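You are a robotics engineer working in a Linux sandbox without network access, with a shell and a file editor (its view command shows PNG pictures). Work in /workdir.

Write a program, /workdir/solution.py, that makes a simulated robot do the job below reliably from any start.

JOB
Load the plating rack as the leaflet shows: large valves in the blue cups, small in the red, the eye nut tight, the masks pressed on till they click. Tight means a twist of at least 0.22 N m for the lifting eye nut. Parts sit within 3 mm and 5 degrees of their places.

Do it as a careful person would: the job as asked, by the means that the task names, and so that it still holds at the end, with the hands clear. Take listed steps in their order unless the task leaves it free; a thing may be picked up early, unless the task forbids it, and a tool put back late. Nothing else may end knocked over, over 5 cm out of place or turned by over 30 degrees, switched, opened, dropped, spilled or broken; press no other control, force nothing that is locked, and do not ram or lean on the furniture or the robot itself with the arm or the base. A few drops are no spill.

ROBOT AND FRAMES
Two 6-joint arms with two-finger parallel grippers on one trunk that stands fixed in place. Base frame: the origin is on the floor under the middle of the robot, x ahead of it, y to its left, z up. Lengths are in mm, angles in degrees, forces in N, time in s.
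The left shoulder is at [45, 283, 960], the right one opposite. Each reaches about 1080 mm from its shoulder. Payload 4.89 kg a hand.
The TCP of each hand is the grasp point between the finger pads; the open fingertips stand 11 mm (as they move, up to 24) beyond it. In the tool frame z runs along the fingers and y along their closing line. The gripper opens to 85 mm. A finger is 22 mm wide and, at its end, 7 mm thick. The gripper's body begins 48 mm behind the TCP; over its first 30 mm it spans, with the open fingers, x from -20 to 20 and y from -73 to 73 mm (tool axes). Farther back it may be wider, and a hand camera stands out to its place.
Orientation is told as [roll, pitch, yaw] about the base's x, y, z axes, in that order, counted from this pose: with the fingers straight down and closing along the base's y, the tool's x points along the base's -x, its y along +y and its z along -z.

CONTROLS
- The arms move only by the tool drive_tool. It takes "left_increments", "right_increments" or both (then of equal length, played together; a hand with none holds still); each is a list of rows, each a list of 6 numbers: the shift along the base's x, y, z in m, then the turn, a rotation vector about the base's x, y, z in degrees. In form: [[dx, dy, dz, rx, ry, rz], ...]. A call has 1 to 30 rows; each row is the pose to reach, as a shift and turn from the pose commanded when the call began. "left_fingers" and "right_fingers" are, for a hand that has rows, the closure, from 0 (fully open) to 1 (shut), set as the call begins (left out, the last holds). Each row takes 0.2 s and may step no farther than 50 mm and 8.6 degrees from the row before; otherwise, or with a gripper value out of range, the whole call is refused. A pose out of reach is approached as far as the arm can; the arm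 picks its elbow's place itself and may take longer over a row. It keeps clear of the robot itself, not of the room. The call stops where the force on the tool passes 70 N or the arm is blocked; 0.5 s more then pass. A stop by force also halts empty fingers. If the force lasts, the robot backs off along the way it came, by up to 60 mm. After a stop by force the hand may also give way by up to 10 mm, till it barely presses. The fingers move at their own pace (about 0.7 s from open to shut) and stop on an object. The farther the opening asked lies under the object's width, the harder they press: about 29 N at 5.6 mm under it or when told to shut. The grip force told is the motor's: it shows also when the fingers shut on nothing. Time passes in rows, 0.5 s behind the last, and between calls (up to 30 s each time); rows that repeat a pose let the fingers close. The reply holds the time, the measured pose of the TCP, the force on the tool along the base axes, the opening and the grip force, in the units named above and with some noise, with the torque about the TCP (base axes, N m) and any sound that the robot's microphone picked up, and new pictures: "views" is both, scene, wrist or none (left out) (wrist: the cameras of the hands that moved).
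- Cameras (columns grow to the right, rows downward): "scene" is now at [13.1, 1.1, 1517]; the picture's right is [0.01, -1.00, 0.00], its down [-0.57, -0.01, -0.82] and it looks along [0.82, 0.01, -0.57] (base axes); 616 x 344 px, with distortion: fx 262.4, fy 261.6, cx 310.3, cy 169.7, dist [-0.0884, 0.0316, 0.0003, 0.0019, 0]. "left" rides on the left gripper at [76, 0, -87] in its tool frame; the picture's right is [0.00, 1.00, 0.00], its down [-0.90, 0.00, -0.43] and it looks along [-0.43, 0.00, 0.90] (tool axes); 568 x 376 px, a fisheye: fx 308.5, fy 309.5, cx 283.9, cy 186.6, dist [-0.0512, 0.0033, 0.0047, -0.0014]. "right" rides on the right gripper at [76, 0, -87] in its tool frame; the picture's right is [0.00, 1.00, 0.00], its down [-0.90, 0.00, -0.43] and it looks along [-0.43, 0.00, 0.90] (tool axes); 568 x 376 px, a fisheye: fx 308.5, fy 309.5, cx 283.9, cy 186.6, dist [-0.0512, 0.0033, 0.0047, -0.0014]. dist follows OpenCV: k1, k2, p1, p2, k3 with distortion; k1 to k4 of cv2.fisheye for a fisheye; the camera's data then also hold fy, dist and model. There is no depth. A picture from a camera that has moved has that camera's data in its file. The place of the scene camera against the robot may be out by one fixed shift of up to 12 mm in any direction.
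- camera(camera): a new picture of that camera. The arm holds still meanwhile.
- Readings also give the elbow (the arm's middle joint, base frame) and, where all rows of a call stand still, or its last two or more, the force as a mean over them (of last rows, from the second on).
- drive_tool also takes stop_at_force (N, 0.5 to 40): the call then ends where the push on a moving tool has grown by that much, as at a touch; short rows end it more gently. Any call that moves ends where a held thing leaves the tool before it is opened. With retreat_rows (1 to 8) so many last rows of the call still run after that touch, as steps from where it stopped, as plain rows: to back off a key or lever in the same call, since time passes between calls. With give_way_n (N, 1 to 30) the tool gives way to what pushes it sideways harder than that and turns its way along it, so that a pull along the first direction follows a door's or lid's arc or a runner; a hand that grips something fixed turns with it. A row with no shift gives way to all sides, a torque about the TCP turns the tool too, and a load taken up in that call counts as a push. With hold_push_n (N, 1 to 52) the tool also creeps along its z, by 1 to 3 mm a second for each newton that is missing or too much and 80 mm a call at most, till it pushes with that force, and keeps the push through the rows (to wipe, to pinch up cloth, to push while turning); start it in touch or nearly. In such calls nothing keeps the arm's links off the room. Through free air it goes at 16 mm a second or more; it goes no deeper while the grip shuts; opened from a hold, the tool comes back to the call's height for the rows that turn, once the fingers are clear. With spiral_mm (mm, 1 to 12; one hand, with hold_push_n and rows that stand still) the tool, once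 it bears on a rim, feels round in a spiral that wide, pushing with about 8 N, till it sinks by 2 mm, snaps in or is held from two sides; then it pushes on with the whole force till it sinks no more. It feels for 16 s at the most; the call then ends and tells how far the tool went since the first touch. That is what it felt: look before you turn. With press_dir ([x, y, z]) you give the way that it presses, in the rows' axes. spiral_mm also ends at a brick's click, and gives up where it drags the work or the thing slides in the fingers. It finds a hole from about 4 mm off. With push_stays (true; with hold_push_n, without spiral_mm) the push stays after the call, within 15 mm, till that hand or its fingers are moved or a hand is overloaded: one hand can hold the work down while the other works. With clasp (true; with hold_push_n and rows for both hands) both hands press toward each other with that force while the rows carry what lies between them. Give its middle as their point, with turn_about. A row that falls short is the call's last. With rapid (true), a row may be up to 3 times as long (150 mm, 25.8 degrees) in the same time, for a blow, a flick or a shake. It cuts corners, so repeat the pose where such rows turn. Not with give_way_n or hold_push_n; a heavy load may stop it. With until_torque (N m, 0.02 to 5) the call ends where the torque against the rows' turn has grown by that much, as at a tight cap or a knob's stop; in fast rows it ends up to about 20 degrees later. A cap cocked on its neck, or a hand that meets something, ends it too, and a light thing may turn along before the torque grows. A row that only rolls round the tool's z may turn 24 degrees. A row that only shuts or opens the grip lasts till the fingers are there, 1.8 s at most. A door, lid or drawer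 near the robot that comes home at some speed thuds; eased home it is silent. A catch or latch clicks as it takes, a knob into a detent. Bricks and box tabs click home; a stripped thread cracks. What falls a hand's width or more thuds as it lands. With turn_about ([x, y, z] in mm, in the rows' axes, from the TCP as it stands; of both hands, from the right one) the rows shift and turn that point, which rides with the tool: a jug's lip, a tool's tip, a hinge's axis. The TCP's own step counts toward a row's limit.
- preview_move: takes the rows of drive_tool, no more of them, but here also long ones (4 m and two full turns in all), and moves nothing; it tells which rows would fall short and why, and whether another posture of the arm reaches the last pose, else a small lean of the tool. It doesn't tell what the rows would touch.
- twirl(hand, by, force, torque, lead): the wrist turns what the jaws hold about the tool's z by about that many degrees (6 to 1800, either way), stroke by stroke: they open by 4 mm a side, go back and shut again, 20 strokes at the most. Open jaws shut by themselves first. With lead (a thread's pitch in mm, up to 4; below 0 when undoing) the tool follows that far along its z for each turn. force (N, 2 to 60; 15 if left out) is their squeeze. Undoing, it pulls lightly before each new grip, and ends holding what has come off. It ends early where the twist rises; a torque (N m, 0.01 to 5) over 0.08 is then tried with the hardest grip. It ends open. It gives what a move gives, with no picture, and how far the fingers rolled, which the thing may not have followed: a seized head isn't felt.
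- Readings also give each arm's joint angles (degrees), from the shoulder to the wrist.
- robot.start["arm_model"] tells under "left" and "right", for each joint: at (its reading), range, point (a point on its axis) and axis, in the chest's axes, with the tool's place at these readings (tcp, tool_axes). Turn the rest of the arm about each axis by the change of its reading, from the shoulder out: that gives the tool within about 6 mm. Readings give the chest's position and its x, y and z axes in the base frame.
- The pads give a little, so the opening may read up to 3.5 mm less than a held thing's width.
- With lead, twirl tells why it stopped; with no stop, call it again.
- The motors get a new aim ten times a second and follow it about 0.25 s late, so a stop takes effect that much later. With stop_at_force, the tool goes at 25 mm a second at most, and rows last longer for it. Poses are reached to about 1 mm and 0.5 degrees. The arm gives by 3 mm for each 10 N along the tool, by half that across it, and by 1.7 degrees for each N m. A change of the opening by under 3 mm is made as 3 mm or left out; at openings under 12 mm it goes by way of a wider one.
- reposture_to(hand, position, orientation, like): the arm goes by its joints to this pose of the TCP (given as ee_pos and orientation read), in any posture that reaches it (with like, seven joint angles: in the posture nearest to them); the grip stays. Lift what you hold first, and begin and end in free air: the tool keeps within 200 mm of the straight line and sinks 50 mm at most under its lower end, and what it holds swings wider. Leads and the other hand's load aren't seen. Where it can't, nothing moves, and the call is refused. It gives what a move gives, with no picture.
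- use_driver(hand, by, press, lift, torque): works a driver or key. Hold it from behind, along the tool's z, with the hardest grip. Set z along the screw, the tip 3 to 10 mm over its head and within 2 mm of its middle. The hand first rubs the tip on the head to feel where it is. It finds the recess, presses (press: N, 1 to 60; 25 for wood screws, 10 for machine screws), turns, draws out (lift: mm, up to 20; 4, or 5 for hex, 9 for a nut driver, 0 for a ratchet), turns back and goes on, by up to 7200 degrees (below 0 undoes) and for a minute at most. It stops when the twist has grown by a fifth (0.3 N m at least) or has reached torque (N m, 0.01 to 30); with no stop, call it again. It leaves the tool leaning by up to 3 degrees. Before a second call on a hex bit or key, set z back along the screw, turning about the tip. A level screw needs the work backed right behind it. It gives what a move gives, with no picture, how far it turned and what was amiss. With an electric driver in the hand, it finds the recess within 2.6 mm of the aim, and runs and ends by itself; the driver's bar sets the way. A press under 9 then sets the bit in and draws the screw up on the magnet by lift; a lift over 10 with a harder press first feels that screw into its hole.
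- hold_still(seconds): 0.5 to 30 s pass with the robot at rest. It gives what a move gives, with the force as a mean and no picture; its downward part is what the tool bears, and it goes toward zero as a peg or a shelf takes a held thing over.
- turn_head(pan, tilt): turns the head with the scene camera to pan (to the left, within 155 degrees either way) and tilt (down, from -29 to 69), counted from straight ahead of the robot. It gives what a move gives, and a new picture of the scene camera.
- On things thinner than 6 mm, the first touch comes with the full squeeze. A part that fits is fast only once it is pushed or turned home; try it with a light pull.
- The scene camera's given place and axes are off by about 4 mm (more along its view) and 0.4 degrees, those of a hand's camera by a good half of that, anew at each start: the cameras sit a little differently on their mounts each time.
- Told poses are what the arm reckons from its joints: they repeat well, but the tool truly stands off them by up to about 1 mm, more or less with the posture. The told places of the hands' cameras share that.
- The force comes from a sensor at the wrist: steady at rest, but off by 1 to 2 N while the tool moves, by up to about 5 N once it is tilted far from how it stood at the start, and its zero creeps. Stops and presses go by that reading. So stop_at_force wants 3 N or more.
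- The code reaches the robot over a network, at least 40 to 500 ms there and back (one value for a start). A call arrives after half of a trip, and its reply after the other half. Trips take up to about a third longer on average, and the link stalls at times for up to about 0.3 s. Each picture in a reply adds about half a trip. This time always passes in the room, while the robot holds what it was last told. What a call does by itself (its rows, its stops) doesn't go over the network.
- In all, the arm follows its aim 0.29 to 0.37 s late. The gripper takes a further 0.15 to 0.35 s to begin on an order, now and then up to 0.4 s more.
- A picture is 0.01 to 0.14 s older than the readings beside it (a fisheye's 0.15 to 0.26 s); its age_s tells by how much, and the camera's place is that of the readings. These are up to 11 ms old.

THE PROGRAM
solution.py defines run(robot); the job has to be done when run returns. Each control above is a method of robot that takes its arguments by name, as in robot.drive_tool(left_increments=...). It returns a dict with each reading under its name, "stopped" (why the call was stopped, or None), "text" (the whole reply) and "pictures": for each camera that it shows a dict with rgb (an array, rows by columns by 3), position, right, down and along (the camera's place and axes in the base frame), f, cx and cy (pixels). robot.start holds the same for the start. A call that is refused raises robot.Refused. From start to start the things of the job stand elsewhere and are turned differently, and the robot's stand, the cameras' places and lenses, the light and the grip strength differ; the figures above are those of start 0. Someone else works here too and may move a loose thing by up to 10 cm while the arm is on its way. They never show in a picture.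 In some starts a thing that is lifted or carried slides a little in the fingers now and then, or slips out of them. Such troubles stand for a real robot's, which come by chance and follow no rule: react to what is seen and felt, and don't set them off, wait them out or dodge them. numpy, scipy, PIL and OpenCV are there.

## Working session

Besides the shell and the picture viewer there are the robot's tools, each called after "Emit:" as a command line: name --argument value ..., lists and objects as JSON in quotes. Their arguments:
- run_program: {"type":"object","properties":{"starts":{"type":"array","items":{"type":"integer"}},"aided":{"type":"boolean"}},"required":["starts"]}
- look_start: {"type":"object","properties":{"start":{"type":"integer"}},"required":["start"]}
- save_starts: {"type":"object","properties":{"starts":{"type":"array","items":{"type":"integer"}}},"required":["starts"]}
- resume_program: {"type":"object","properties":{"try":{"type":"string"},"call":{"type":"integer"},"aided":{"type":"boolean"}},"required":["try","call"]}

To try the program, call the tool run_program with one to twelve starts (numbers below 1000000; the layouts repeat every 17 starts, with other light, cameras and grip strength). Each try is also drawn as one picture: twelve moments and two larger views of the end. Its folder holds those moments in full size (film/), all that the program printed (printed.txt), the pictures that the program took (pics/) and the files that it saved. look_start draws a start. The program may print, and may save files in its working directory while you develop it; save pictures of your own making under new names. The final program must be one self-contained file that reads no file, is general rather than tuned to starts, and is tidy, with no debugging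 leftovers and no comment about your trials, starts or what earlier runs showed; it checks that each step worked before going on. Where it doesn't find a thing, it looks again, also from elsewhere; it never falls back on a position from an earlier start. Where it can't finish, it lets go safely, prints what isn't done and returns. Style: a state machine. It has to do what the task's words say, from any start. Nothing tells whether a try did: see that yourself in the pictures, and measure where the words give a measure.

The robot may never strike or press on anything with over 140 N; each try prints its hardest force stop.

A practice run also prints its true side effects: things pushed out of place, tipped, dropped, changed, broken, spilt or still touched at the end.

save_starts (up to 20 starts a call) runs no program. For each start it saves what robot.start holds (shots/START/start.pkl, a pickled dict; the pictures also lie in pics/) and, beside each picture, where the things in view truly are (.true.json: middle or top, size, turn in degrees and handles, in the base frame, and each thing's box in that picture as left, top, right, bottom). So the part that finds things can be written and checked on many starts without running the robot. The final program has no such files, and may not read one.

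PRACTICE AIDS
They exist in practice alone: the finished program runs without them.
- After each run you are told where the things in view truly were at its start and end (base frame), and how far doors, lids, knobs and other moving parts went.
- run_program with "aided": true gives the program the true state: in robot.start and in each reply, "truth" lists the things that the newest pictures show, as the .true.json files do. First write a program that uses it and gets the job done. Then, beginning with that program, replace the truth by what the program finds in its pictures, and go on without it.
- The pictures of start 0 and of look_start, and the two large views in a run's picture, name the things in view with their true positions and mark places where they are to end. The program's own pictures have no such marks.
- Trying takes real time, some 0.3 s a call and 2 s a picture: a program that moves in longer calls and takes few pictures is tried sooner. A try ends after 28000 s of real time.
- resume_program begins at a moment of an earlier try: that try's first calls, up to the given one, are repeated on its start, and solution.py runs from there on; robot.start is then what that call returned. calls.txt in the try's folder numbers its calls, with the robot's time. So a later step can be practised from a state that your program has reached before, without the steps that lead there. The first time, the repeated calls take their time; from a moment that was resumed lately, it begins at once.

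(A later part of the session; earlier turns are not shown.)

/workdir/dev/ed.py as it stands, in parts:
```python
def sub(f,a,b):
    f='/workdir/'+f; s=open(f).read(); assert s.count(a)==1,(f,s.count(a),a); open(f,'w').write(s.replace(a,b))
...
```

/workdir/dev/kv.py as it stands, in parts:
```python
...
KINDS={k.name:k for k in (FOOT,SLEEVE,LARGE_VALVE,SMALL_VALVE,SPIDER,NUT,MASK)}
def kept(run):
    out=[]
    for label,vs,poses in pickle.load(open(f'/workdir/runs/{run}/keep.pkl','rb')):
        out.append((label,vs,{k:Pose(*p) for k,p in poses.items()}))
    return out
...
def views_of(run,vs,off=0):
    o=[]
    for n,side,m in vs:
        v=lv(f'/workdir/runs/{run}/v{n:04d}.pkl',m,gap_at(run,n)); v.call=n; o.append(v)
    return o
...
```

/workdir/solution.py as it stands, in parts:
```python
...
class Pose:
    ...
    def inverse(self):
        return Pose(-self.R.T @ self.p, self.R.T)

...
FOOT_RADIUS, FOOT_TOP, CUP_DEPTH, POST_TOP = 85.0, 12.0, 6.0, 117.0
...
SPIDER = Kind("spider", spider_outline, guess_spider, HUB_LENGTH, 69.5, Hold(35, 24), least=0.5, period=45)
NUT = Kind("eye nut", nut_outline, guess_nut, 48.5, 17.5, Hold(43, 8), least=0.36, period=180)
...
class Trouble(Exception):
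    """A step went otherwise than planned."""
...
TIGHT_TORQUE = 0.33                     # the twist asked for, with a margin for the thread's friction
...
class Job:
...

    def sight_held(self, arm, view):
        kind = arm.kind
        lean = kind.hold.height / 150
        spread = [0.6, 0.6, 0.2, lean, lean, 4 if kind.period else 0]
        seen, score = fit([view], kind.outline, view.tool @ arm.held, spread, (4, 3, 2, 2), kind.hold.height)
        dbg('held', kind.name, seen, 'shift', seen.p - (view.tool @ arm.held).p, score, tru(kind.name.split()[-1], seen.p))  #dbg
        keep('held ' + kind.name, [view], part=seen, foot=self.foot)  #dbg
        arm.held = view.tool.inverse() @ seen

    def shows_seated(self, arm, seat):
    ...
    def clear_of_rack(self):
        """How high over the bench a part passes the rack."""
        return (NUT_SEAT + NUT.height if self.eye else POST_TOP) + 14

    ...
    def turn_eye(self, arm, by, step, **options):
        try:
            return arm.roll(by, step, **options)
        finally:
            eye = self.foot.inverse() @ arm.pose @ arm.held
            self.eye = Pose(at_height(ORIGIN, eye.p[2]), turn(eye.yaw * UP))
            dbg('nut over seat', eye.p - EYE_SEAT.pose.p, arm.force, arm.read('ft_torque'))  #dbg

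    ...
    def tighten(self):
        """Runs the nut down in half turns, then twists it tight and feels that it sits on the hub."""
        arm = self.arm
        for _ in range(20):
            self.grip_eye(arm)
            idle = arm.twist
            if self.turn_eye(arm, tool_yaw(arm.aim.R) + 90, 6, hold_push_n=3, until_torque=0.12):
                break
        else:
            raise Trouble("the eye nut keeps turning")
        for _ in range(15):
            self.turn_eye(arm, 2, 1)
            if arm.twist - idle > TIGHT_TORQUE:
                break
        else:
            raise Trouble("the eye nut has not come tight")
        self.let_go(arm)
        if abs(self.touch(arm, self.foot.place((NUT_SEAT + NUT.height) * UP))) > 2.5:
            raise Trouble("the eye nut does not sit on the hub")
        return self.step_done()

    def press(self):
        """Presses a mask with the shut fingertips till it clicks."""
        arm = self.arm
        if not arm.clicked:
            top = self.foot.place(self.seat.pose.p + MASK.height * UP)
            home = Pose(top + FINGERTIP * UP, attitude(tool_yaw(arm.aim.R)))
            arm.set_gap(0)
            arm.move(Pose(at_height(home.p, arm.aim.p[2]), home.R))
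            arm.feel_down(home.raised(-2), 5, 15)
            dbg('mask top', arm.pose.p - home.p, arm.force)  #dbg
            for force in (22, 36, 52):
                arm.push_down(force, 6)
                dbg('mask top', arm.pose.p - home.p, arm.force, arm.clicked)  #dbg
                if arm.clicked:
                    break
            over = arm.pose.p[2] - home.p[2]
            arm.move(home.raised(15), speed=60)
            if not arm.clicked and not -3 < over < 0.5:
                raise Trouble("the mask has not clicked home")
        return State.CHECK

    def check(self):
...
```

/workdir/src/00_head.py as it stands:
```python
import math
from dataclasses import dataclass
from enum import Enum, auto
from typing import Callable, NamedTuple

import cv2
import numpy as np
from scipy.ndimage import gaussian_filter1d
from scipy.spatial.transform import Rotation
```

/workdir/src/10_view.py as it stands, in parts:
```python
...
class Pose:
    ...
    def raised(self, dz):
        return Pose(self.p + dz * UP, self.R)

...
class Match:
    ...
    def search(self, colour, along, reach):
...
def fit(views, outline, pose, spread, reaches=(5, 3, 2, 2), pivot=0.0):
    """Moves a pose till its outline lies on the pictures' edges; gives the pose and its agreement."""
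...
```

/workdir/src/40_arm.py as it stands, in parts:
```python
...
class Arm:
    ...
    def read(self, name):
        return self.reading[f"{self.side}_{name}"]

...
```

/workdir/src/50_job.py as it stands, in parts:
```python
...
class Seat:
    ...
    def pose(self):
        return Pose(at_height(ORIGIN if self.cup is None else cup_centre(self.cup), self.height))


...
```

```bash
cd /workdir && cat dev/kv.py && cat dev/audit.py && ls runs | tail -20 && ls runs/026_start133 && cat dev/build.py
```

```text
exec(open('/workdir/dev/lib.py').read())
KINDS={k.name:k for k in (FOOT,SLEEVE,LARGE_VALVE,SMALL_VALVE,SPIDER,NUT,MASK)}
def kept(run):
    out=[]
    for label,vs,poses in pickle.load(open(f'/workdir/runs/{run}/keep.pkl','rb')):
        out.append((label,vs,{k:Pose(*p) for k,p in poses.items()}))
    return out
import re,functools
@functools.lru_cache(None)
def gaps(run):
    return [(int(m[1]),float(m[2])) for m in (re.match(r'(\d+) [lr] t.* g ([-\d.]+) ',l) for l in open(f'/workdir/runs/{run}/log.txt')) if m]
def gap_at(run,n):
    return ([85]+[g for k,g in gaps(run) if k<n])[-1]
def views_of(run,vs,off=0):
    o=[]
    for n,side,m in vs:
        v=lv(f'/workdir/runs/{run}/v{n:04d}.pkl',m,gap_at(run,n)); v.call=n; o.append(v)
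    return o
def show(run,pick,sc=3,full=False,foot=True):
    ims=[]
    for label,vs,P in kept(run):
        if not pick(label,vs[-1][0]): continue
        for v in views_of(run,vs):
            items=[]
            k=KINDS.get(label.split(' ',1)[-1])
            if k and 'part' in P: items.append((k.outline,P['part']))
            if foot and 'foot' in P: items.append((foot_outline,P['foot']))
            im=draw(v,items,(0,0,568,376) if full or not items else None,sc)
            cv2.putText(im,f'{v.call} {label}',(3,14),0,0.5,(0,255,255),1); ims.append(im)
    sheet(ims)
if __name__=='__main__' and len(sys.argv)>2:
    sel=sys.argv[2].split(',')
    show(sys.argv[1],lambda l,n:any(s==str(n) or (not s.isdigit() and s in l) for s in sel),float(sys.argv[3]) if len(sys.argv)>3 else 2,'full' in sys.argv,'nofoot' not in sys.argv)
import sys,re,glob
for d in sorted(glob.glob(f'/workdir/runs/{sys.argv[1]}_*')):
    L=open(d+'/log.txt').read().split('\n')
    a=max(i for i,l in enumerate(L) if 'STATE TIGHTEN' in l); b=next(i for i in range(a+1,len(L)) if 'STATE' in L[i])
    tz=[float(m[1]) for l in L[a:b] if (m:=re.search(r' Tz ([-\d.]+)',l))]
    rolls=[i for i in range(a,b) if 'until_t' in L[i]]
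    idle=float([m for l in L[a:rolls[-1]] if (m:=re.search(r' Tz ([-\d.]+)',l))][-1][1])
    touch=[l.split()[2] for l in L[a:b] if '] touch' in l]
    snaps=sum(1 for l in L[b:] if re.search(r'snap|click',l) and 'TROUBLE' not in l)
    tops=[]
    for i,l in enumerate(L):
        if 'STATE CHECK' in l and int(l.split()[3])>=11:
            j=max(k for k in range(i) if 'STATE PRESS' in L[k]); t=[x for x in L[j:i] if 'mask top' in x]
            tops.append('pre' if not t else ('c' if t[-1].split()[-1]=='True' else 'NOCLICK')+re.findall(r'[-\d.]+',t[-1].split('mask top')[1])[2][:4])
    F=max(sum(float(x)**2 for x in m[1].split(','))**.5 for l in L if (m:=re.search(r' F \[([^]]*)\]',l)))
    sounds={re.sub(r'[\d.]+','',l.split('heard')[1])[:30] for l in L if 'heard' in l}
    print(d[-8:],f'twist {max(tz)-idle:.2f}','top',*touch,'snaps',snaps,*tops,f'F{F:.0f}',len(sounds))
024_start102
024_start103
024_start105
024_start108
024_start113
024_start115
025_start0
025_start1
026_start102
026_start121
026_start123
026_start124
026_start126
026_start127
026_start128
026_start129
026_start131
026_start133
026_start134
026_start135
calls.txt
film
film.png
keep.pkl
log.txt
pics
printed.txt
solution.py
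state_0000.pkl
state_0017.pkl
state_0045.pkl
state_0059.pkl
state_0069.pkl
state_0071.pkl
state_0086.pkl
state_0095.pkl
state_0097.pkl
state_0107.pkl
state_0116.pkl
state_0118.pkl
state_0128.pkl
state_0137.pkl
state_0139.pkl
state_0149.pkl
state_0158.pkl
state_0160.pkl
state_0170.pkl
state_0179.pkl
state_0181.pkl
state_0191.pkl
state_0200.pkl
state_0202.pkl
state_0212.pkl
state_0221.pkl
state_0223.pkl
state_0233.pkl
state_0242.pkl
state_0244.pkl
state_0255.pkl
state_0266.pkl
state_0268.pkl
state_0296.pkl
state_0305.pkl
state_0323.pkl
state_0332.pkl
state_0341.pkl
state_0407.pkl
state_0417.pkl
state_0426.pkl
state_0432.pkl
state_0434.pkl
state_0444.pkl
state_0453.pkl
state_0459.pkl
state_0461.pkl
state_0471.pkl
state_0480.pkl
state_0485.pkl
state_0487.pkl
state_0497.pkl
state_0498.pkl
state_0522.pkl
state_0537.pkl
state_0546.pkl
state_0552.pkl
state_0554.pkl
state_0564.pkl
state_0573.pkl
state_0579.pkl
state_0581.pkl
state_0591.pkl
state_0600.pkl
state_0605.pkl
state_0607.pkl
state_0617.pkl
state_0626.pkl
state_0632.pkl
state_0634.pkl
state_0682.pkl
state_0694.pkl
state_0707.pkl
state_0768.pkl
state_0783.pkl
state_0813.pkl
state_0822.pkl
state_0827.pkl
state_0829.pkl
v0003.pkl
v0006.pkl
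v0008.pkl
v0022.pkl
v0024.pkl
v0026.pkl
v0028.pkl
v0036.pkl
v0038.pkl
v0040.pkl
v0042.pkl
v0048.pkl
v0050.pkl
v0053.pkl
v0055.pkl
v0062.pkl
v0064.pkl
v0071.pkl
v0075.pkl
v0077.pkl
v0080.pkl
v0082.pkl
v0089.pkl
v0091.pkl
v0097.pkl
v0101.pkl
v0103.pkl
v0110.pkl
v0112.pkl
v0118.pkl
v0122.pkl
v0124.pkl
v0131.pkl
v0133.pkl
v0139.pkl
v0143.pkl
v0145.pkl
v0152.pkl
v0154.pkl
v0160.pkl
v0164.pkl
v0166.pkl
v0173.pkl
v0175.pkl
v0181.pkl
v0185.pkl
v0187.pkl
v0194.pkl
v0196.pkl
v0202.pkl
v0206.pkl
v0208.pkl
v0215.pkl
v0217.pkl
v0223.pkl
v0227.pkl
v0229.pkl
v0236.pkl
v0238.pkl
v0244.pkl
v0249.pkl
v0251.pkl
v0258.pkl
v0260.pkl
v0268.pkl
v0272.pkl
v0274.pkl
v0290.pkl
v0292.pkl
v0299.pkl
v0301.pkl
v0315.pkl
v0317.pkl
v0319.pkl
v0321.pkl
v0323.pkl
v0326.pkl
v0328.pkl
v0335.pkl
v0337.pkl
v0411.pkl
v0413.pkl
v0420.pkl
v0422.pkl
v0434.pkl
v0438.pkl
v0440.pkl
v0447.pkl
v0449.pkl
v0461.pkl
v0465.pkl
v0467.pkl
v0474.pkl
v0476.pkl
v0487.pkl
v0491.pkl
v0493.pkl
v0503.pkl
v0506.pkl
v0510.pkl
v0516.pkl
v0518.pkl
v0520.pkl
v0522.pkl
v0525.pkl
v0527.pkl
v0531.pkl
v0533.pkl
v0540.pkl
v0542.pkl
v0554.pkl
v0558.pkl
v0560.pkl
v0567.pkl
v0569.pkl
v0581.pkl
v0585.pkl
v0587.pkl
v0594.pkl
v0596.pkl
v0607.pkl
v0611.pkl
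v0613.pkl
v0620.pkl
v0622.pkl
v0634.pkl
v0637.pkl
v0639.pkl
v0642.pkl
v0644.pkl
v0647.pkl
v0649.pkl
v0652.pkl
v0654.pkl
v0657.pkl
v0659.pkl
v0662.pkl
v0664.pkl
v0667.pkl
v0669.pkl
v0671.pkl
v0674.pkl
v0678.pkl
v0682.pkl
v0699.pkl
v0701.pkl
v0703.pkl
v0705.pkl
v0707.pkl
v0709.pkl
v0711.pkl
v0714.pkl
v0716.pkl
v0719.pkl
v0721.pkl
v0724.pkl
v0726.pkl
v0729.pkl
v0731.pkl
v0734.pkl
v0736.pkl
v0739.pkl
v0741.pkl
v0743.pkl
v0746.pkl
v0748.pkl
v0750.pkl
v0753.pkl
v0755.pkl
v0757.pkl
v0760.pkl
v0764.pkl
v0768.pkl
v0787.pkl
v0789.pkl
v0792.pkl
v0794.pkl
v0797.pkl
v0799.pkl
v0802.pkl
v0804.pkl
v0807.pkl
v0809.pkl
v0816.pkl
v0818.pkl
v0829.pkl
"""build.py final | build.py dev [stop=STATE] [resume=state.pkl] [calls=N] [wall=S] [extra=file]"""
import sys, glob, base64, pickle
opt = dict(a.split('=') for a in sys.argv[2:])
src = ''
for f in sorted(glob.glob('/workdir/src/*.py')):
    t = open(f).read().strip('\n')
    src += t + ('\n\n' if f.endswith('00_head.py') else '\n\n\n')
src = src.rstrip('\n') + '\n'
if sys.argv[1] == 'final':
    src = ''.join(l for l in src.splitlines(True) if not l.rstrip().endswith('#dbg'))
else:
    res = {}
    for f in opt['resume'].split(',') if 'resume' in opt else []:
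        n = int(f[-8:-4]); line = [l for l in open(f[:-14] + 'calls.txt') if l.split()[0] == str(n)][0]
        res[float(line.split()[1])] = base64.b64encode(open(f, 'rb').read()).decode()
    model = pickle.load(open('/workdir/shots/3/start.pkl', 'rb'))['arm_model']
    src += f"\nCALLS={opt.get('calls', 1500)}; WALL={opt.get('wall', 3000)}; STOP_AT={opt.get('stop', '')!r}; RESUME={res!r}\nARM_MODEL={model!r}\n"
    src += open('/workdir/dev/harness.py').read()
    if 'extra' in opt: src += open(opt['extra']).read()
compile(src, 'solution.py', 'exec')
open('/workdir/solution.py', 'w').write(src)
print(len(src.splitlines()), 'lines')
```

```bash
cd /workdir && grep -h " held " runs/026_start*/log.txt | head -5; python - <<'E'
import glob,re,collections
import numpy as np
d=collections.defaultdict(list)
for f in sorted(glob.glob('runs/02[46]_start*/log.txt')):
    for l in open(f):
        if ' held ' in l:
            print(f.split('/')[1], l.strip()[:200]) if False else None
            m=re.search(r'held (.*?) [\[\(<]',l)
            d[m.group(1) if m else '?'].append((f.split('/')[1],l.strip()))
for k,v in d.items(): print(k,len(v))
E
```

```text
   [62] held sleeve <[693.05   1.28 872.13] y15.1 l0.6> shift [ 0.39 -0.32 -0.07] 0.73 None
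   [64] held sleeve <[692.49   0.85 866.58] y15.6 l0.1> shift [-0.51  0.09 -0.14] 0.72 None
   [89] held large valve <[748.87  22.08 871.34] y-12.4 l0.4> shift [ 0.39 -0.49 -0.16] 0.86 None
   [91] held large valve <[748.64  21.61 766.69] y-12.9 l0.2> shift [ 0.11  0.09 -0.15] 0.69 None
   [110] held large valve <[669.49  57.24 872.69] y-9.9 l0.3> shift [-0.58  1.08  0.09] 0.41 None
sleeve 36
large valve 152
? 16
small valve 150
spider 38
fro the right tool went since the first touch: 13
eye nut 36
mask 272
```

```bash
cd /workdir && cat dev/lib.py | head -60; cat > dev/x_slide.py <<'E'
import sys; sys.argv=sys.argv[:1]
exec(open('/workdir/dev/kv.py').read())
import glob,multiprocessing as mp
def one(run):
    out=[]
    for label,vs,P in kept(run):
        if not label.startswith('held'): continue
        k=KINDS[label[5:]]; v=views_of(run,vs)[0]; pose=P['part']
        lean=k.hold.height/150
        spread=[0.6,0.6,0.2,lean,lean,4 if k.period else 0]
        sc=[]
        for dz in range(0,21,2):
            s,score=fit([v],k.outline,pose.raised(-dz),spread,(4,3,2,2),k.hold.height)
            sc.append(score)
        out.append((run,v.call,k.name,sc))
    return out
if __name__=='__main__':
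    runs=[d.split('/')[-1] for d in sorted(glob.glob('/workdir/runs/02[46]_*'))]
    with mp.Pool(8) as p: R=sum(p.map(one,runs),[])
    pickle.dump(R,open('/workdir/dev/slide.pk','wb'))
    for name in KINDS:
        rows=[r for r in R if r[2]==name]
        if not rows: continue
        S=np.array([r[3] for r in rows])
        print(name,len(rows),'pct0',np.percentile(S[:,0],[0,2,5,25,50]).round(2))
        for r in rows:
            s=np.array(r[3])
            if s.max()>s[0]+0.06 or s[0]<0.4: print('   ',r[0],r[1],s.round(2))
E
nproc; time python dev/x_slide.py
```

```text
import glob,pickle,json,sys
def dbg(*a): print(*[f'<{x.p} y{x.yaw:.1f} l{x.lean:.1f}>' if type(x).__name__=='Pose' else x for x in a])
for _f in sorted(glob.glob('/workdir/src/[0-3]*.py')): exec(compile(open(_f).read(),_f,'exec'))
np.set_printoptions(precision=2,suppress=True,linewidth=200)
CAM_IN_TOOL=Pose([76,0,-87],np.array([[0,1,0],[-0.9035,0,-0.4286],[-0.4286,0,0.9035]]).T)
def lv(f,mount=np.zeros(6),gap=85):
    if f.endswith('.pkl'):
        d=pickle.load(open(f,'rb'))
        if d['pic']['rgb'].ndim<3: d['pic']['rgb']=cv2.imdecode(d['pic']['rgb'],1)
        v=View(d['pic'],mount,None,d['read'].get('gap',gap)); v.truth=d.get('truth'); v.read=d['read']
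    else:
        p=json.load(open(f[:-4]+'.json')); p['rgb']=cv2.imread(f)[:,:,::-1]; v=View(p,mount,None,gap)
    v.tool=v.told@CAM_IN_TOOL.inverse(); v.name=f
    if f.endswith('.pkl') and 'tool' in d['read']: v.tool=Pose(*d['read']['tool'])
    return v
def draw(v,items,crop=None,sc=4,pad=15):
    """items: list of (outline,pose)"""
    pts=[];ms=[]
    for o,p in items:
        m=Match(v,o,p,2); ms.append((m,v.project(p.place(m.points)),m.misfit(p)))
    allp=np.concatenate([m[1] for m in ms]) if ms else np.zeros((0,2))
    H,W=v.rgb.shape[:2]
    if crop is None and len(allp):
        x0,y0=np.maximum(allp.min(0)-pad,0).astype(int); x1,y1=np.minimum(allp.max(0)+pad,[W,H]).astype(int)
    else: x0,y0,x1,y1=crop or (0,0,W,H)
    im=cv2.resize(np.clip(v.rgb[y0:y1,x0:x1],0,255).astype(np.uint8),None,fx=sc,fy=sc,interpolation=cv2.INTER_CUBIC)[:,:,::-1].copy()
    for m,px,r in ms:
        for q,w,e in zip(px,m.weight,r):
            c=(0,255,0) if w>.5 and abs(e)<.7 else (255,0,255)
            cv2.circle(im,tuple(int(round(a*16)) for a in (q-[x0,y0]+.5)*sc-.5),16,c,-1,cv2.LINE_AA,4)
    return im[::-1,::-1].copy()
def sheet(ims,out='/workdir/pics/a.png',width=1800):
    rows=[[]];w=0
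    for i in ims:
        if w+i.shape[1]>width and rows[-1]: rows.append([]);w=0
        rows[-1].append(i);w+=i.shape[1]
    R=[]
    for r in rows:
        H=max(i.shape[0] for i in r); x=np.hstack([cv2.copyMakeBorder(i,0,H-i.shape[0],0,2,0) for i in r]); R.append(x)
    W=max(x.shape[1] for x in R)
    cv2.imwrite(out,np.vstack([cv2.copyMakeBorder(x,0,2,0,W-x.shape[1],0) for x in R]))
2
sleeve 36 pct0 [0.53 0.55 0.57 0.64 0.71]
    026_start126 62 [0.53 0.65 0.31 0.36 0.41 0.39 0.26 0.21 0.21 0.16 0.26]
    026_start126 64 [0.58 0.71 0.33 0.29 0.35 0.34 0.24 0.2  0.19 0.21 0.28]
large valve 152 pct0 [0.44 0.45 0.49 0.62 0.68]
    024_start102 173 [0.54 0.54 0.57 0.61 0.58 0.53 0.45 0.38 0.38 0.32 0.33]
    024_start105 127 [0.74 0.83 0.81 0.72 0.68 0.57 0.4  0.35 0.35 0.33 0.3 ]
    024_start113 95 [0.76 0.84 0.8  0.75 0.62 0.47 0.4  0.4  0.42 0.35 0.33]
    024_start113 97 [0.58 0.63 0.63 0.67 0.64 0.51 0.5  0.48 0.46 0.45 0.48]
    026_start102 112 [0.45 0.47 0.62 0.6  0.56 0.61 0.62 0.68 0.73 0.5  0.47]
    026_start124 262 [0.77 0.88 0.86 0.79 0.68 0.61 0.4  0.37 0.35 0.37 0.35]
    026_start124 264 [0.7  0.76 0.72 0.67 0.6  0.44 0.5  0.43 0.44 0.39 0.38]
    026_start124 283 [0.45 0.5  0.48 0.53 0.53 0.3  0.28 0.26 0.3  0.29 0.32]
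    026_start124 325 [0.44 0.54 0.69 0.81 0.87 0.8  0.74 0.62 0.5  0.35 0.29]
    026_start124 327 [0.56 0.62 0.65 0.63 0.48 0.51 0.52 0.54 0.52 0.48 0.44]
    026_start124 409 [0.69 0.82 0.77 0.77 0.65 0.59 0.39 0.38 0.24 0.25 0.25]
    026_start124 411 [0.69 0.75 0.71 0.68 0.57 0.45 0.4  0.49 0.46 0.42 0.38]
    026_start134 91 [0.59 0.62 0.6  0.59 0.65 0.68 0.5  0.43 0.44 0.47 0.52]
    026_start134 131 [0.47 0.55 0.61 0.59 0.5  0.51 0.5  0.5  0.33 0.29 0.3 ]
    026_start134 315 [0.66 0.78 0.87 0.85 0.78 0.7  0.42 0.45 0.37 0.36 0.37]
    026_start135 176 [0.76 0.85 0.8  0.78 0.38 0.39 0.42 0.38 0.39 0.39 0.37]
small valve 150 pct0 [0.45 0.49 0.51 0.6  0.68]
    024_start105 253 [0.61 0.64 0.71 0.77 0.76 0.47 0.48 0.47 0.47 0.46 0.48]
    024_start113 202 [0.52 0.53 0.55 0.58 0.58 0.46 0.49 0.49 0.47 0.43 0.41]
    024_start113 248 [0.52 0.51 0.51 0.57 0.58 0.59 0.58 0.59 0.6  0.57 0.55]
    024_start115 242 [0.45 0.46 0.47 0.53 0.59 0.58 0.58 0.59 0.61 0.6  0.59]
    026_start102 272 [0.51 0.5  0.54 0.57 0.56 0.43 0.4  0.44 0.44 0.4  0.4 ]
    026_start121 236 [0.83 0.89 0.87 0.87 0.8  0.7  0.42 0.41 0.45 0.43 0.39]
    026_start123 219 [0.56 0.57 0.61 0.65 0.41 0.6  0.58 0.56 0.57 0.49 0.51]
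    026_start123 240 [0.55 0.53 0.49 0.49 0.73 0.71 0.66 0.61 0.61 0.55 0.6 ]
    026_start124 474 [0.47 0.47 0.49 0.51 0.54 0.43 0.46 0.47 0.46 0.42 0.41]
    026_start124 493 [0.74 0.87 0.92 0.92 0.88 0.76 0.42 0.37 0.36 0.36 0.35]
    026_start126 221 [0.46 0.48 0.48 0.47 0.47 0.46 0.52 0.51 0.51 0.47 0.46]
    026_start128 286 [0.54 0.57 0.56 0.6  0.59 0.57 0.56 0.56 0.5  0.5  0.49]
    026_start134 401 [0.6  0.6  0.44 0.54 0.55 0.68 0.63 0.62 0.62 0.51 0.53]
    026_start135 239 [0.65 0.71 0.71 0.74 0.41 0.46 0.42 0.4  0.38 0.36 0.36]
    026_start135 260 [0.8  0.85 0.91 0.86 0.83 0.38 0.37 0.39 0.4  0.35 0.36]
spider 38 pct0 [0.26 0.28 0.64 0.76 0.78]
    026_start126 304 [0.26 0.26 0.22 0.27 0.21 0.24 0.23 0.24 0.25 0.21 0.24]
    026_start126 306 [0.28 0.24 0.23 0.27 0.24 0.23 0.26 0.22 0.22 0.23 0.24]
eye nut 36 pct0 [0.25 0.28 0.42 0.49 0.54]
    026_start133 299 [0.29 0.3  0.38 0.37 0.27 0.3  0.33 0.27 0.2  0.17 0.2 ]
    026_start133 301 [0.25 0.31 0.31 0.28 0.25 0.25 0.25 0.22 0.19 0.25 0.21]
mask 272 pct0 [0.3  0.36 0.39 0.52 0.56]
    024_start103 650 [0.36 0.45 0.22 0.   0.   0.   0.02 0.   0.   0.01 0.01]
    024_start103 652 [0.5  0.58 0.48 0.01 0.   0.   0.01 0.   0.   0.   0.01]
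    024_start103 676 [0.46 0.64 0.68 0.   0.   0.01 0.06 0.02 0.04 0.05 0.08]
    024_start103 813 [0.55 0.63 0.72 0.1  0.08 0.1  0.13 0.07 0.07 0.06 0.1 ]
    024_start103 815 [0.54 0.65 0.65 0.08 0.05 0.05 0.05 0.05 0.04 0.04 0.06]
    024_start103 851 [0.4  0.61 0.74 0.   0.   0.02 0.1  0.08 0.   0.01 0.  ]
    024_start103 853 [0.51 0.63 0.59 0.   0.04 0.06 0.1  0.09 0.01 0.01 0.02]
    024_start105 518 [0.43 0.51 0.53 0.   0.01 0.01 0.06 0.06 0.05 0.03 0.11]
    024_start105 520 [0.36 0.49 0.53 0.05 0.01 0.04 0.05 0.03 0.02 0.02 0.06]
    024_start105 545 [0.51 0.71 0.67 0.02 0.01 0.21 0.26 0.24 0.06 0.07 0.09]
    024_start105 547 [0.61 0.67 0.55 0.03 0.01 0.13 0.16 0.16 0.04 0.09 0.09]
    024_start105 675 [0.34 0.43 0.11 0.16 0.18 0.08 0.11 0.07 0.06 0.03 0.02]
    024_start105 677 [0.42 0.55 0.68 0.09 0.07 0.11 0.13 0.13 0.   0.04 0.03]
    024_start105 701 [0.35 0.46 0.66 0.11 0.05 0.07 0.11 0.11 0.1  0.02 0.03]
    024_start105 703 [0.44 0.56 0.59 0.05 0.01 0.04 0.1  0.1  0.09 0.01 0.02]
    024_start108 722 [0.45 0.63 0.62 0.07 0.03 0.18 0.19 0.17 0.07 0.04 0.07]
    024_start108 724 [0.46 0.63 0.58 0.02 0.04 0.15 0.18 0.18 0.12 0.11 0.1 ]
    024_start108 750 [0.59 0.7  0.63 0.22 0.18 0.16 0.21 0.21 0.14 0.14 0.14]
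    024_start108 775 [0.54 0.65 0.58 0.   0.15 0.14 0.21 0.06 0.14 0.11 0.12]
    024_start108 828 [0.41 0.54 0.48 0.13 0.05 0.19 0.21 0.19 0.05 0.09 0.16]
    024_start108 907 [0.49 0.67 0.67 0.13 0.09 0.1  0.12 0.12 0.05 0.04 0.06]
    024_start108 909 [0.53 0.68 0.66 0.11 0.05 0.08 0.14 0.14 0.04 0.02 0.17]
    024_start113 372 [0.57 0.64 0.54 0.02 0.02 0.   0.03 0.   0.07 0.02 0.04]
    024_start113 398 [0.59 0.67 0.56 0.   0.01 0.09 0.09 0.03 0.02 0.04 0.14]
    024_start113 400 [0.65 0.71 0.56 0.04 0.02 0.05 0.05 0.03 0.01 0.05 0.11]
    024_start113 424 [0.5  0.6  0.57 0.14 0.02 0.19 0.17 0.19 0.14 0.14 0.08]
    024_start113 426 [0.65 0.71 0.58 0.19 0.03 0.07 0.15 0.13 0.05 0.15 0.11]
    024_start113 477 [0.56 0.65 0.52 0.01 0.   0.   0.03 0.   0.02 0.01 0.02]
    024_start113 530 [0.76 0.84 0.67 0.14 0.01 0.16 0.07 0.05 0.03 0.05 0.09]
    024_start113 556 [0.65 0.73 0.54 0.48 0.06 0.1  0.1  0.1  0.   0.   0.01]
    024_start113 558 [0.63 0.7  0.47 0.   0.03 0.12 0.1  0.09 0.   0.01 0.03]
    024_start115 369 [0.58 0.73 0.65 0.12 0.   0.07 0.16 0.14 0.05 0.05 0.04]
    024_start115 371 [0.6  0.71 0.6  0.01 0.01 0.04 0.07 0.14 0.06 0.04 0.04]
    024_start115 396 [0.56 0.65 0.54 0.04 0.14 0.16 0.18 0.17 0.13 0.09 0.1 ]
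    024_start115 529 [0.54 0.66 0.57 0.1  0.07 0.07 0.11 0.11 0.03 0.03 0.04]
    024_start115 531 [0.57 0.67 0.72 0.05 0.05 0.1  0.09 0.1  0.06 0.02 0.04]
    024_start115 555 [0.46 0.71 0.74 0.09 0.   0.07 0.1  0.1  0.04 0.04 0.02]
    024_start115 557 [0.56 0.69 0.54 0.12 0.01 0.08 0.11 0.1  0.03 0.05 0.08]
    026_start102 463 [0.46 0.65 0.69 0.25 0.   0.05 0.14 0.17 0.09 0.07 0.07]
    026_start102 465 [0.59 0.71 0.64 0.14 0.02 0.12 0.15 0.17 0.06 0.09 0.06]
    026_start102 490 [0.57 0.72 0.63 0.   0.   0.2  0.21 0.22 0.08 0.09 0.13]
    026_start102 492 [0.62 0.72 0.59 0.15 0.02 0.18 0.2  0.2  0.08 0.12 0.11]
    026_start102 596 [0.42 0.52 0.53 0.21 0.06 0.07 0.19 0.23 0.23 0.19 0.19]
    026_start102 598 [0.34 0.5  0.64 0.05 0.01 0.02 0.16 0.16 0.17 0.14 0.13]
    026_start102 623 [0.52 0.73 0.7  0.13 0.07 0.07 0.04 0.04 0.01 0.01 0.03]
    026_start102 625 [0.57 0.73 0.61 0.01 0.07 0.18 0.05 0.02 0.01 0.05 0.06]
    026_start102 649 [0.5  0.71 0.72 0.06 0.06 0.09 0.12 0.12 0.1  0.02 0.06]
    026_start102 651 [0.56 0.73 0.7  0.08 0.08 0.1  0.13 0.15 0.12 0.08 0.09]
    026_start121 381 [0.39 0.46 0.66 0.64 0.   0.11 0.14 0.14 0.12 0.02 0.01]
    026_start121 383 [0.3  0.46 0.61 0.15 0.   0.08 0.12 0.12 0.09 0.   0.01]
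    026_start121 408 [0.52 0.71 0.73 0.17 0.16 0.12 0.28 0.27 0.12 0.15 0.17]
    026_start121 410 [0.55 0.67 0.66 0.19 0.19 0.12 0.13 0.12 0.04 0.13 0.13]
    026_start121 434 [0.5  0.6  0.57 0.   0.01 0.06 0.09 0.08 0.01 0.08 0.08]
    026_start121 460 [0.47 0.59 0.59 0.09 0.05 0.01 0.07 0.06 0.01 0.   0.01]
    026_start121 486 [0.53 0.6  0.67 0.   0.   0.   0.03 0.01 0.02 0.08 0.05]
    026_start121 488 [0.52 0.59 0.61 0.   0.   0.03 0.04 0.02 0.02 0.01 0.01]
    026_start121 539 [0.36 0.48 0.06 0.08 0.04 0.09 0.1  0.06 0.02 0.02 0.03]
    026_start121 568 [0.35 0.4  0.53 0.   0.01 0.07 0.08 0.01 0.   0.03 0.02]
    026_start121 570 [0.42 0.43 0.49 0.   0.07 0.09 0.09 0.05 0.   0.   0.02]
    026_start123 390 [0.46 0.54 0.64 0.08 0.02 0.08 0.11 0.11 0.06 0.03 0.03]
    026_start123 392 [0.56 0.65 0.65 0.11 0.03 0.04 0.1  0.1  0.05 0.01 0.04]
    026_start123 416 [0.55 0.7  0.67 0.08 0.02 0.06 0.07 0.07 0.06 0.1  0.11]
    026_start123 418 [0.59 0.66 0.59 0.06 0.07 0.08 0.08 0.04 0.07 0.04 0.1 ]
    026_start123 471 [0.51 0.6  0.49 0.07 0.   0.08 0.1  0.1  0.02 0.05 0.04]
    026_start123 550 [0.35 0.53 0.12 0.16 0.03 0.07 0.03 0.04 0.02 0.03 0.04]
    026_start123 588 [0.38 0.58 0.74 0.06 0.05 0.09 0.12 0.11 0.12 0.03 0.04]
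    026_start123 590 [0.46 0.58 0.12 0.08 0.05 0.07 0.11 0.12 0.01 0.02 0.02]
    026_start124 620 [0.58 0.64 0.59 0.   0.   0.02 0.09 0.1  0.03 0.04 0.06]
    026_start124 647 [0.65 0.76 0.62 0.19 0.01 0.14 0.16 0.16 0.09 0.05 0.09]
    026_start124 649 [0.63 0.75 0.56 0.15 0.08 0.15 0.19 0.24 0.06 0.08 0.08]
    026_start124 781 [0.54 0.72 0.67 0.18 0.13 0.12 0.12 0.07 0.06 0.08 0.11]
    026_start124 783 [0.53 0.68 0.55 0.11 0.11 0.11 0.1  0.05 0.06 0.04 0.12]
    026_start124 807 [0.52 0.66 0.66 0.27 0.03 0.02 0.11 0.11 0.09 0.02 0.04]
    026_start124 809 [0.58 0.74 0.62 0.01 0.   0.04 0.12 0.1  0.03 0.06 0.06]
    026_start126 543 [0.47 0.56 0.23 0.14 0.05 0.03 0.06 0.06 0.06 0.04 0.09]
    026_start126 545 [0.52 0.64 0.18 0.06 0.07 0.02 0.07 0.05 0.02 0.11 0.1 ]
    026_start126 570 [0.56 0.67 0.56 0.   0.   0.17 0.18 0.17 0.18 0.09 0.07]
    026_start126 702 [0.52 0.64 0.55 0.01 0.01 0.03 0.07 0.05 0.03 0.04 0.06]
    026_start126 704 [0.52 0.62 0.51 0.   0.   0.01 0.03 0.01 0.01 0.1  0.05]
    026_start126 728 [0.36 0.59 0.75 0.08 0.01 0.11 0.09 0.1  0.09 0.02 0.03]
    026_start126 730 [0.53 0.66 0.62 0.01 0.08 0.08 0.09 0.09 0.03 0.06 0.08]
    026_start127 363 [0.47 0.62 0.62 0.01 0.01 0.09 0.12 0.11 0.07 0.03 0.06]
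    026_start127 365 [0.6  0.67 0.62 0.02 0.   0.07 0.08 0.04 0.05 0.07 0.05]
    026_start127 469 [0.59 0.67 0.55 0.01 0.03 0.07 0.08 0.05 0.05 0.04 0.11]
    026_start127 520 [0.45 0.64 0.69 0.12 0.05 0.12 0.05 0.05 0.06 0.1  0.1 ]
    026_start127 547 [0.47 0.64 0.66 0.11 0.   0.1  0.11 0.1  0.08 0.03 0.04]
    026_start127 549 [0.54 0.69 0.66 0.14 0.   0.08 0.12 0.12 0.01 0.1  0.05]
    026_start128 454 [0.36 0.44 0.51 0.02 0.   0.06 0.09 0.08 0.03 0.02 0.01]
    026_start128 456 [0.47 0.54 0.48 0.02 0.   0.   0.04 0.02 0.01 0.01 0.04]
    026_start128 480 [0.57 0.69 0.63 0.08 0.01 0.1  0.12 0.11 0.05 0.11 0.11]
    026_start128 482 [0.52 0.61 0.63 0.03 0.02 0.09 0.19 0.16 0.07 0.13 0.15]
    026_start128 532 [0.55 0.63 0.5  0.   0.08 0.09 0.1  0.1  0.   0.   0.01]
    026_start128 611 [0.4  0.58 0.7  0.1  0.04 0.13 0.13 0.13 0.04 0.04 0.07]
    026_start128 613 [0.46 0.61 0.61 0.04 0.11 0.11 0.13 0.13 0.03 0.1  0.1 ]
    026_start128 638 [0.47 0.67 0.66 0.07 0.01 0.06 0.1  0.1  0.03 0.03 0.04]
    026_start128 640 [0.48 0.65 0.61 0.06 0.04 0.07 0.08 0.09 0.   0.02 0.02]
    026_start129 431 [0.62 0.7  0.55 0.   0.02 0.13 0.11 0.14 0.04 0.06 0.09]
    026_start129 590 [0.53 0.74 0.18 0.06 0.09 0.13 0.09 0.06 0.05 0.11 0.13]
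    026_start129 592 [0.6  0.68 0.16 0.05 0.12 0.12 0.11 0.1  0.03 0.1  0.12]
    026_start129 616 [0.45 0.63 0.44 0.05 0.06 0.09 0.09 0.08 0.06 0.03 0.06]
    026_start129 618 [0.52 0.59 0.5  0.09 0.11 0.1  0.1  0.07 0.03 0.07 0.06]
    026_start131 400 [0.5  0.7  0.71 0.   0.   0.   0.05 0.04 0.02 0.04 0.06]
    026_start131 402 [0.54 0.64 0.54 0.   0.   0.   0.02 0.01 0.   0.03 0.07]
    026_start131 428 [0.63 0.71 0.58 0.23 0.06 0.1  0.13 0.22 0.12 0.07 0.14]
    026_start131 560 [0.56 0.66 0.67 0.12 0.01 0.13 0.16 0.15 0.12 0.12 0.09]
    026_start131 586 [0.47 0.67 0.65 0.1  0.05 0.1  0.12 0.1  0.03 0.02 0.03]
    026_start131 588 [0.58 0.67 0.51 0.05 0.08 0.08 0.11 0.12 0.03 0.05 0.04]
    026_start133 420 [0.46 0.68 0.73 0.07 0.03 0.2  0.22 0.21 0.06 0.08 0.08]
    026_start133 422 [0.49 0.65 0.73 0.12 0.03 0.21 0.23 0.22 0.05 0.1  0.11]
    026_start133 447 [0.63 0.71 0.6  0.   0.01 0.16 0.2  0.2  0.08 0.08 0.11]
    026_start133 620 [0.46 0.66 0.72 0.06 0.06 0.18 0.13 0.09 0.07 0.07 0.08]
    026_start133 622 [0.54 0.7  0.68 0.05 0.03 0.09 0.12 0.06 0.02 0.1  0.11]
    026_start133 816 [0.48 0.65 0.66 0.06 0.17 0.11 0.13 0.13 0.09 0.02 0.08]
    026_start133 818 [0.58 0.7  0.67 0.05 0.05 0.11 0.13 0.13 0.01 0.06 0.11]
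    026_start134 547 [0.54 0.65 0.59 0.14 0.14 0.16 0.13 0.12 0.05 0.05 0.07]
    026_start134 549 [0.54 0.63 0.56 0.   0.03 0.14 0.14 0.11 0.05 0.04 0.07]
    026_start134 606 [0.57 0.7  0.6  0.09 0.12 0.21 0.22 0.19 0.06 0.1  0.1 ]
    026_start134 608 [0.59 0.72 0.65 0.05 0.16 0.15 0.2  0.18 0.08 0.06 0.1 ]
    026_start134 693 [0.52 0.65 0.53 0.07 0.1  0.18 0.21 0.2  0.06 0.1  0.14]
    026_start134 744 [0.5  0.67 0.67 0.11 0.02 0.13 0.14 0.14 0.01 0.03 0.04]
    026_start134 746 [0.57 0.69 0.65 0.06 0.09 0.09 0.12 0.1  0.01 0.03 0.04]
    026_start134 859 [0.57 0.67 0.59 0.12 0.05 0.06 0.09 0.09 0.04 0.02 0.05]
    026_start135 408 [0.45 0.62 0.65 0.03 0.01 0.14 0.16 0.15 0.03 0.06 0.07]
    026_start135 410 [0.46 0.62 0.61 0.05 0.03 0.14 0.15 0.15 0.05 0.04 0.09]
    026_start135 434 [0.58 0.7  0.55 0.03 0.05 0.18 0.29 0.28 0.12 0.09 0.12]
    026_start135 513 [0.53 0.59 0.52 0.05 0.04 0.1  0.13 0.16 0.08 0.06 0.09]
    026_start135 539 [0.5  0.56 0.64 0.26 0.19 0.27 0.16 0.25 0.12 0.09 0.08]
    026_start135 568 [0.37 0.4  0.55 0.09 0.11 0.04 0.06 0.1  0.04 0.07 0.06]
    026_start135 592 [0.47 0.71 0.69 0.15 0.   0.13 0.13 0.13 0.05 0.06 0.06]
    026_start135 594 [0.63 0.69 0.57 0.07 0.01 0.12 0.14 0.12 0.08 0.08 0.06]
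real	0m38.816s
user	1m4.860s
sys	0m0.695s
```

```bash
cd /workdir && for k in "spider" "eye nut"; do echo $k; grep -h "held $k" runs/01[4-6]_start*/log.txt runs/02[1-6]_start*/log.txt | sed -E 's/.*shift \[[^]]*\] ([0-9.]+).*/\1/' | sort -n | tr '\n' ' '; echo; done; head -5 runs/026_start133/calls.txt; sed -n 400,404p runs/026_start133/calls.txt | cut -c1-300; cat dev/ed.py; cat runs/026_start133/printed.txt
```

```text
spider
0.23 0.27 0.67 0.68 0.69 0.7 0.7 0.71 0.72 0.74 0.74 0.74 0.75 0.75 0.75 0.75 0.76 0.76 0.76 0.76 0.76 0.76 0.77 0.77 0.77 0.77 0.77 0.77 0.77 0.77 0.77 0.77 0.78 0.78 0.78 0.78 0.78 0.78 0.78 0.78 0.79 0.79 0.79 0.79 0.79 0.8 0.8 0.8 0.8 0.8 0.8 0.8 0.8 0.81 0.81 0.81 0.82 0.82 0.82 0.82 0.82 0.84 0.84 0.85 
eye nut
0.2 0.3 0.33 0.36 0.37 0.38 0.38 0.41 0.42 0.43 0.43 0.45 0.45 0.46 0.47 0.47 0.47 0.48 0.48 0.48 0.49 0.49 0.49 0.49 0.49 0.49 0.5 0.5 0.5 0.5 0.5 0.5 0.5 0.51 0.51 0.51 0.52 0.52 0.52 0.53 0.53 0.53 0.53 0.53 0.53 0.54 0.54 0.56 0.56 0.56 0.57 0.57 0.58 0.59 0.6 0.6 0.61 0.62 0.63 0.64 0.64 0.65 
1 1.6 s drive_tool
2 4.2 s drive_tool
3 4.5 s camera
4 7.2 s drive_tool
5 8.7 s drive_tool
400 851.9 s drive_tool
401 853.5 s drive_tool
402 855.1 s drive_tool
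403 856.6 s drive_tool
404 858.6 s drive_tool
def sub(f,a,b):
    f='/workdir/'+f; s=open(f).read(); assert s.count(a)==1,(f,s.count(a),a); open(f,'w').write(s.replace(a,b))
H,V,P,F,A,J='src/00_head.py','src/10_view.py','src/20_parts.py','src/30_fallen.py','src/40_arm.py','src/50_job.py'
PLACE: the eye nut's thread has not caught
PLACE: the part has slipped out of the fingers
STAND_UP: the part has slipped out of the fingers
The rack is loaded.
calls 831 wall 1905
```

```bash
cd /workdir && python - <<'E'
exec(open('/workdir/dev/ed.py').read())
sub(J,'''    def sight_held(self, arm, view):
        kind = arm.kind
''','''    def sight_held(self, arm, view):
        """Sees how the part sits in the fingers; a spider or nut that sits awry has to be taken anew."""
        kind = arm.kind
''')
sub(J,'''        arm.held = view.tool.inverse() @ seen
''','''        if kind in (SPIDER, NUT) and score < (0.87 - 0.06 * self.setbacks) * kind.least:
            raise Trouble(f"the {kind.name} has shifted in the fingers")
        arm.held = view.tool.inverse() @ seen
''')
sub(J,'else POST_TOP) + 14','else POST_TOP) + 22')
sub(J,'''            self.turn_eye(arm, 2, 1)
            if arm.twist - idle > TIGHT_TORQUE:
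                break
''','''            self.turn_eye(arm, 2, 1)
            twist = arm.twist - idle
            if twist > TIGHT_TORQUE:
                break
''')
sub(J,'''            raise Trouble("the eye nut does not sit on the hub")
''','''            raise Trouble("the eye nut does not sit on the hub")
        print(f"The eye nut is tightened to {twist:.2f} N m.")
''')
sub(J,'''                raise Trouble("the mask has not clicked home")
''','''                raise Trouble("the mask has not clicked home")
        print("A mask has clicked home." if arm.clicked else "A mask is pressed to its stop, but no click was heard.")
''')
E
python dev/build.py final && awk 'length>120' solution.py; python dev/names.py | grep -v "unused local"; grep -n "dbg\|keep(\|snapshot\|tru(" solution.py | head; cp -r src dev/src_old7; cp solution.py dev/final_a.py
```

```text
1800 lines
unused {'STEM_TOP', 'run'}
unused methods set()
```

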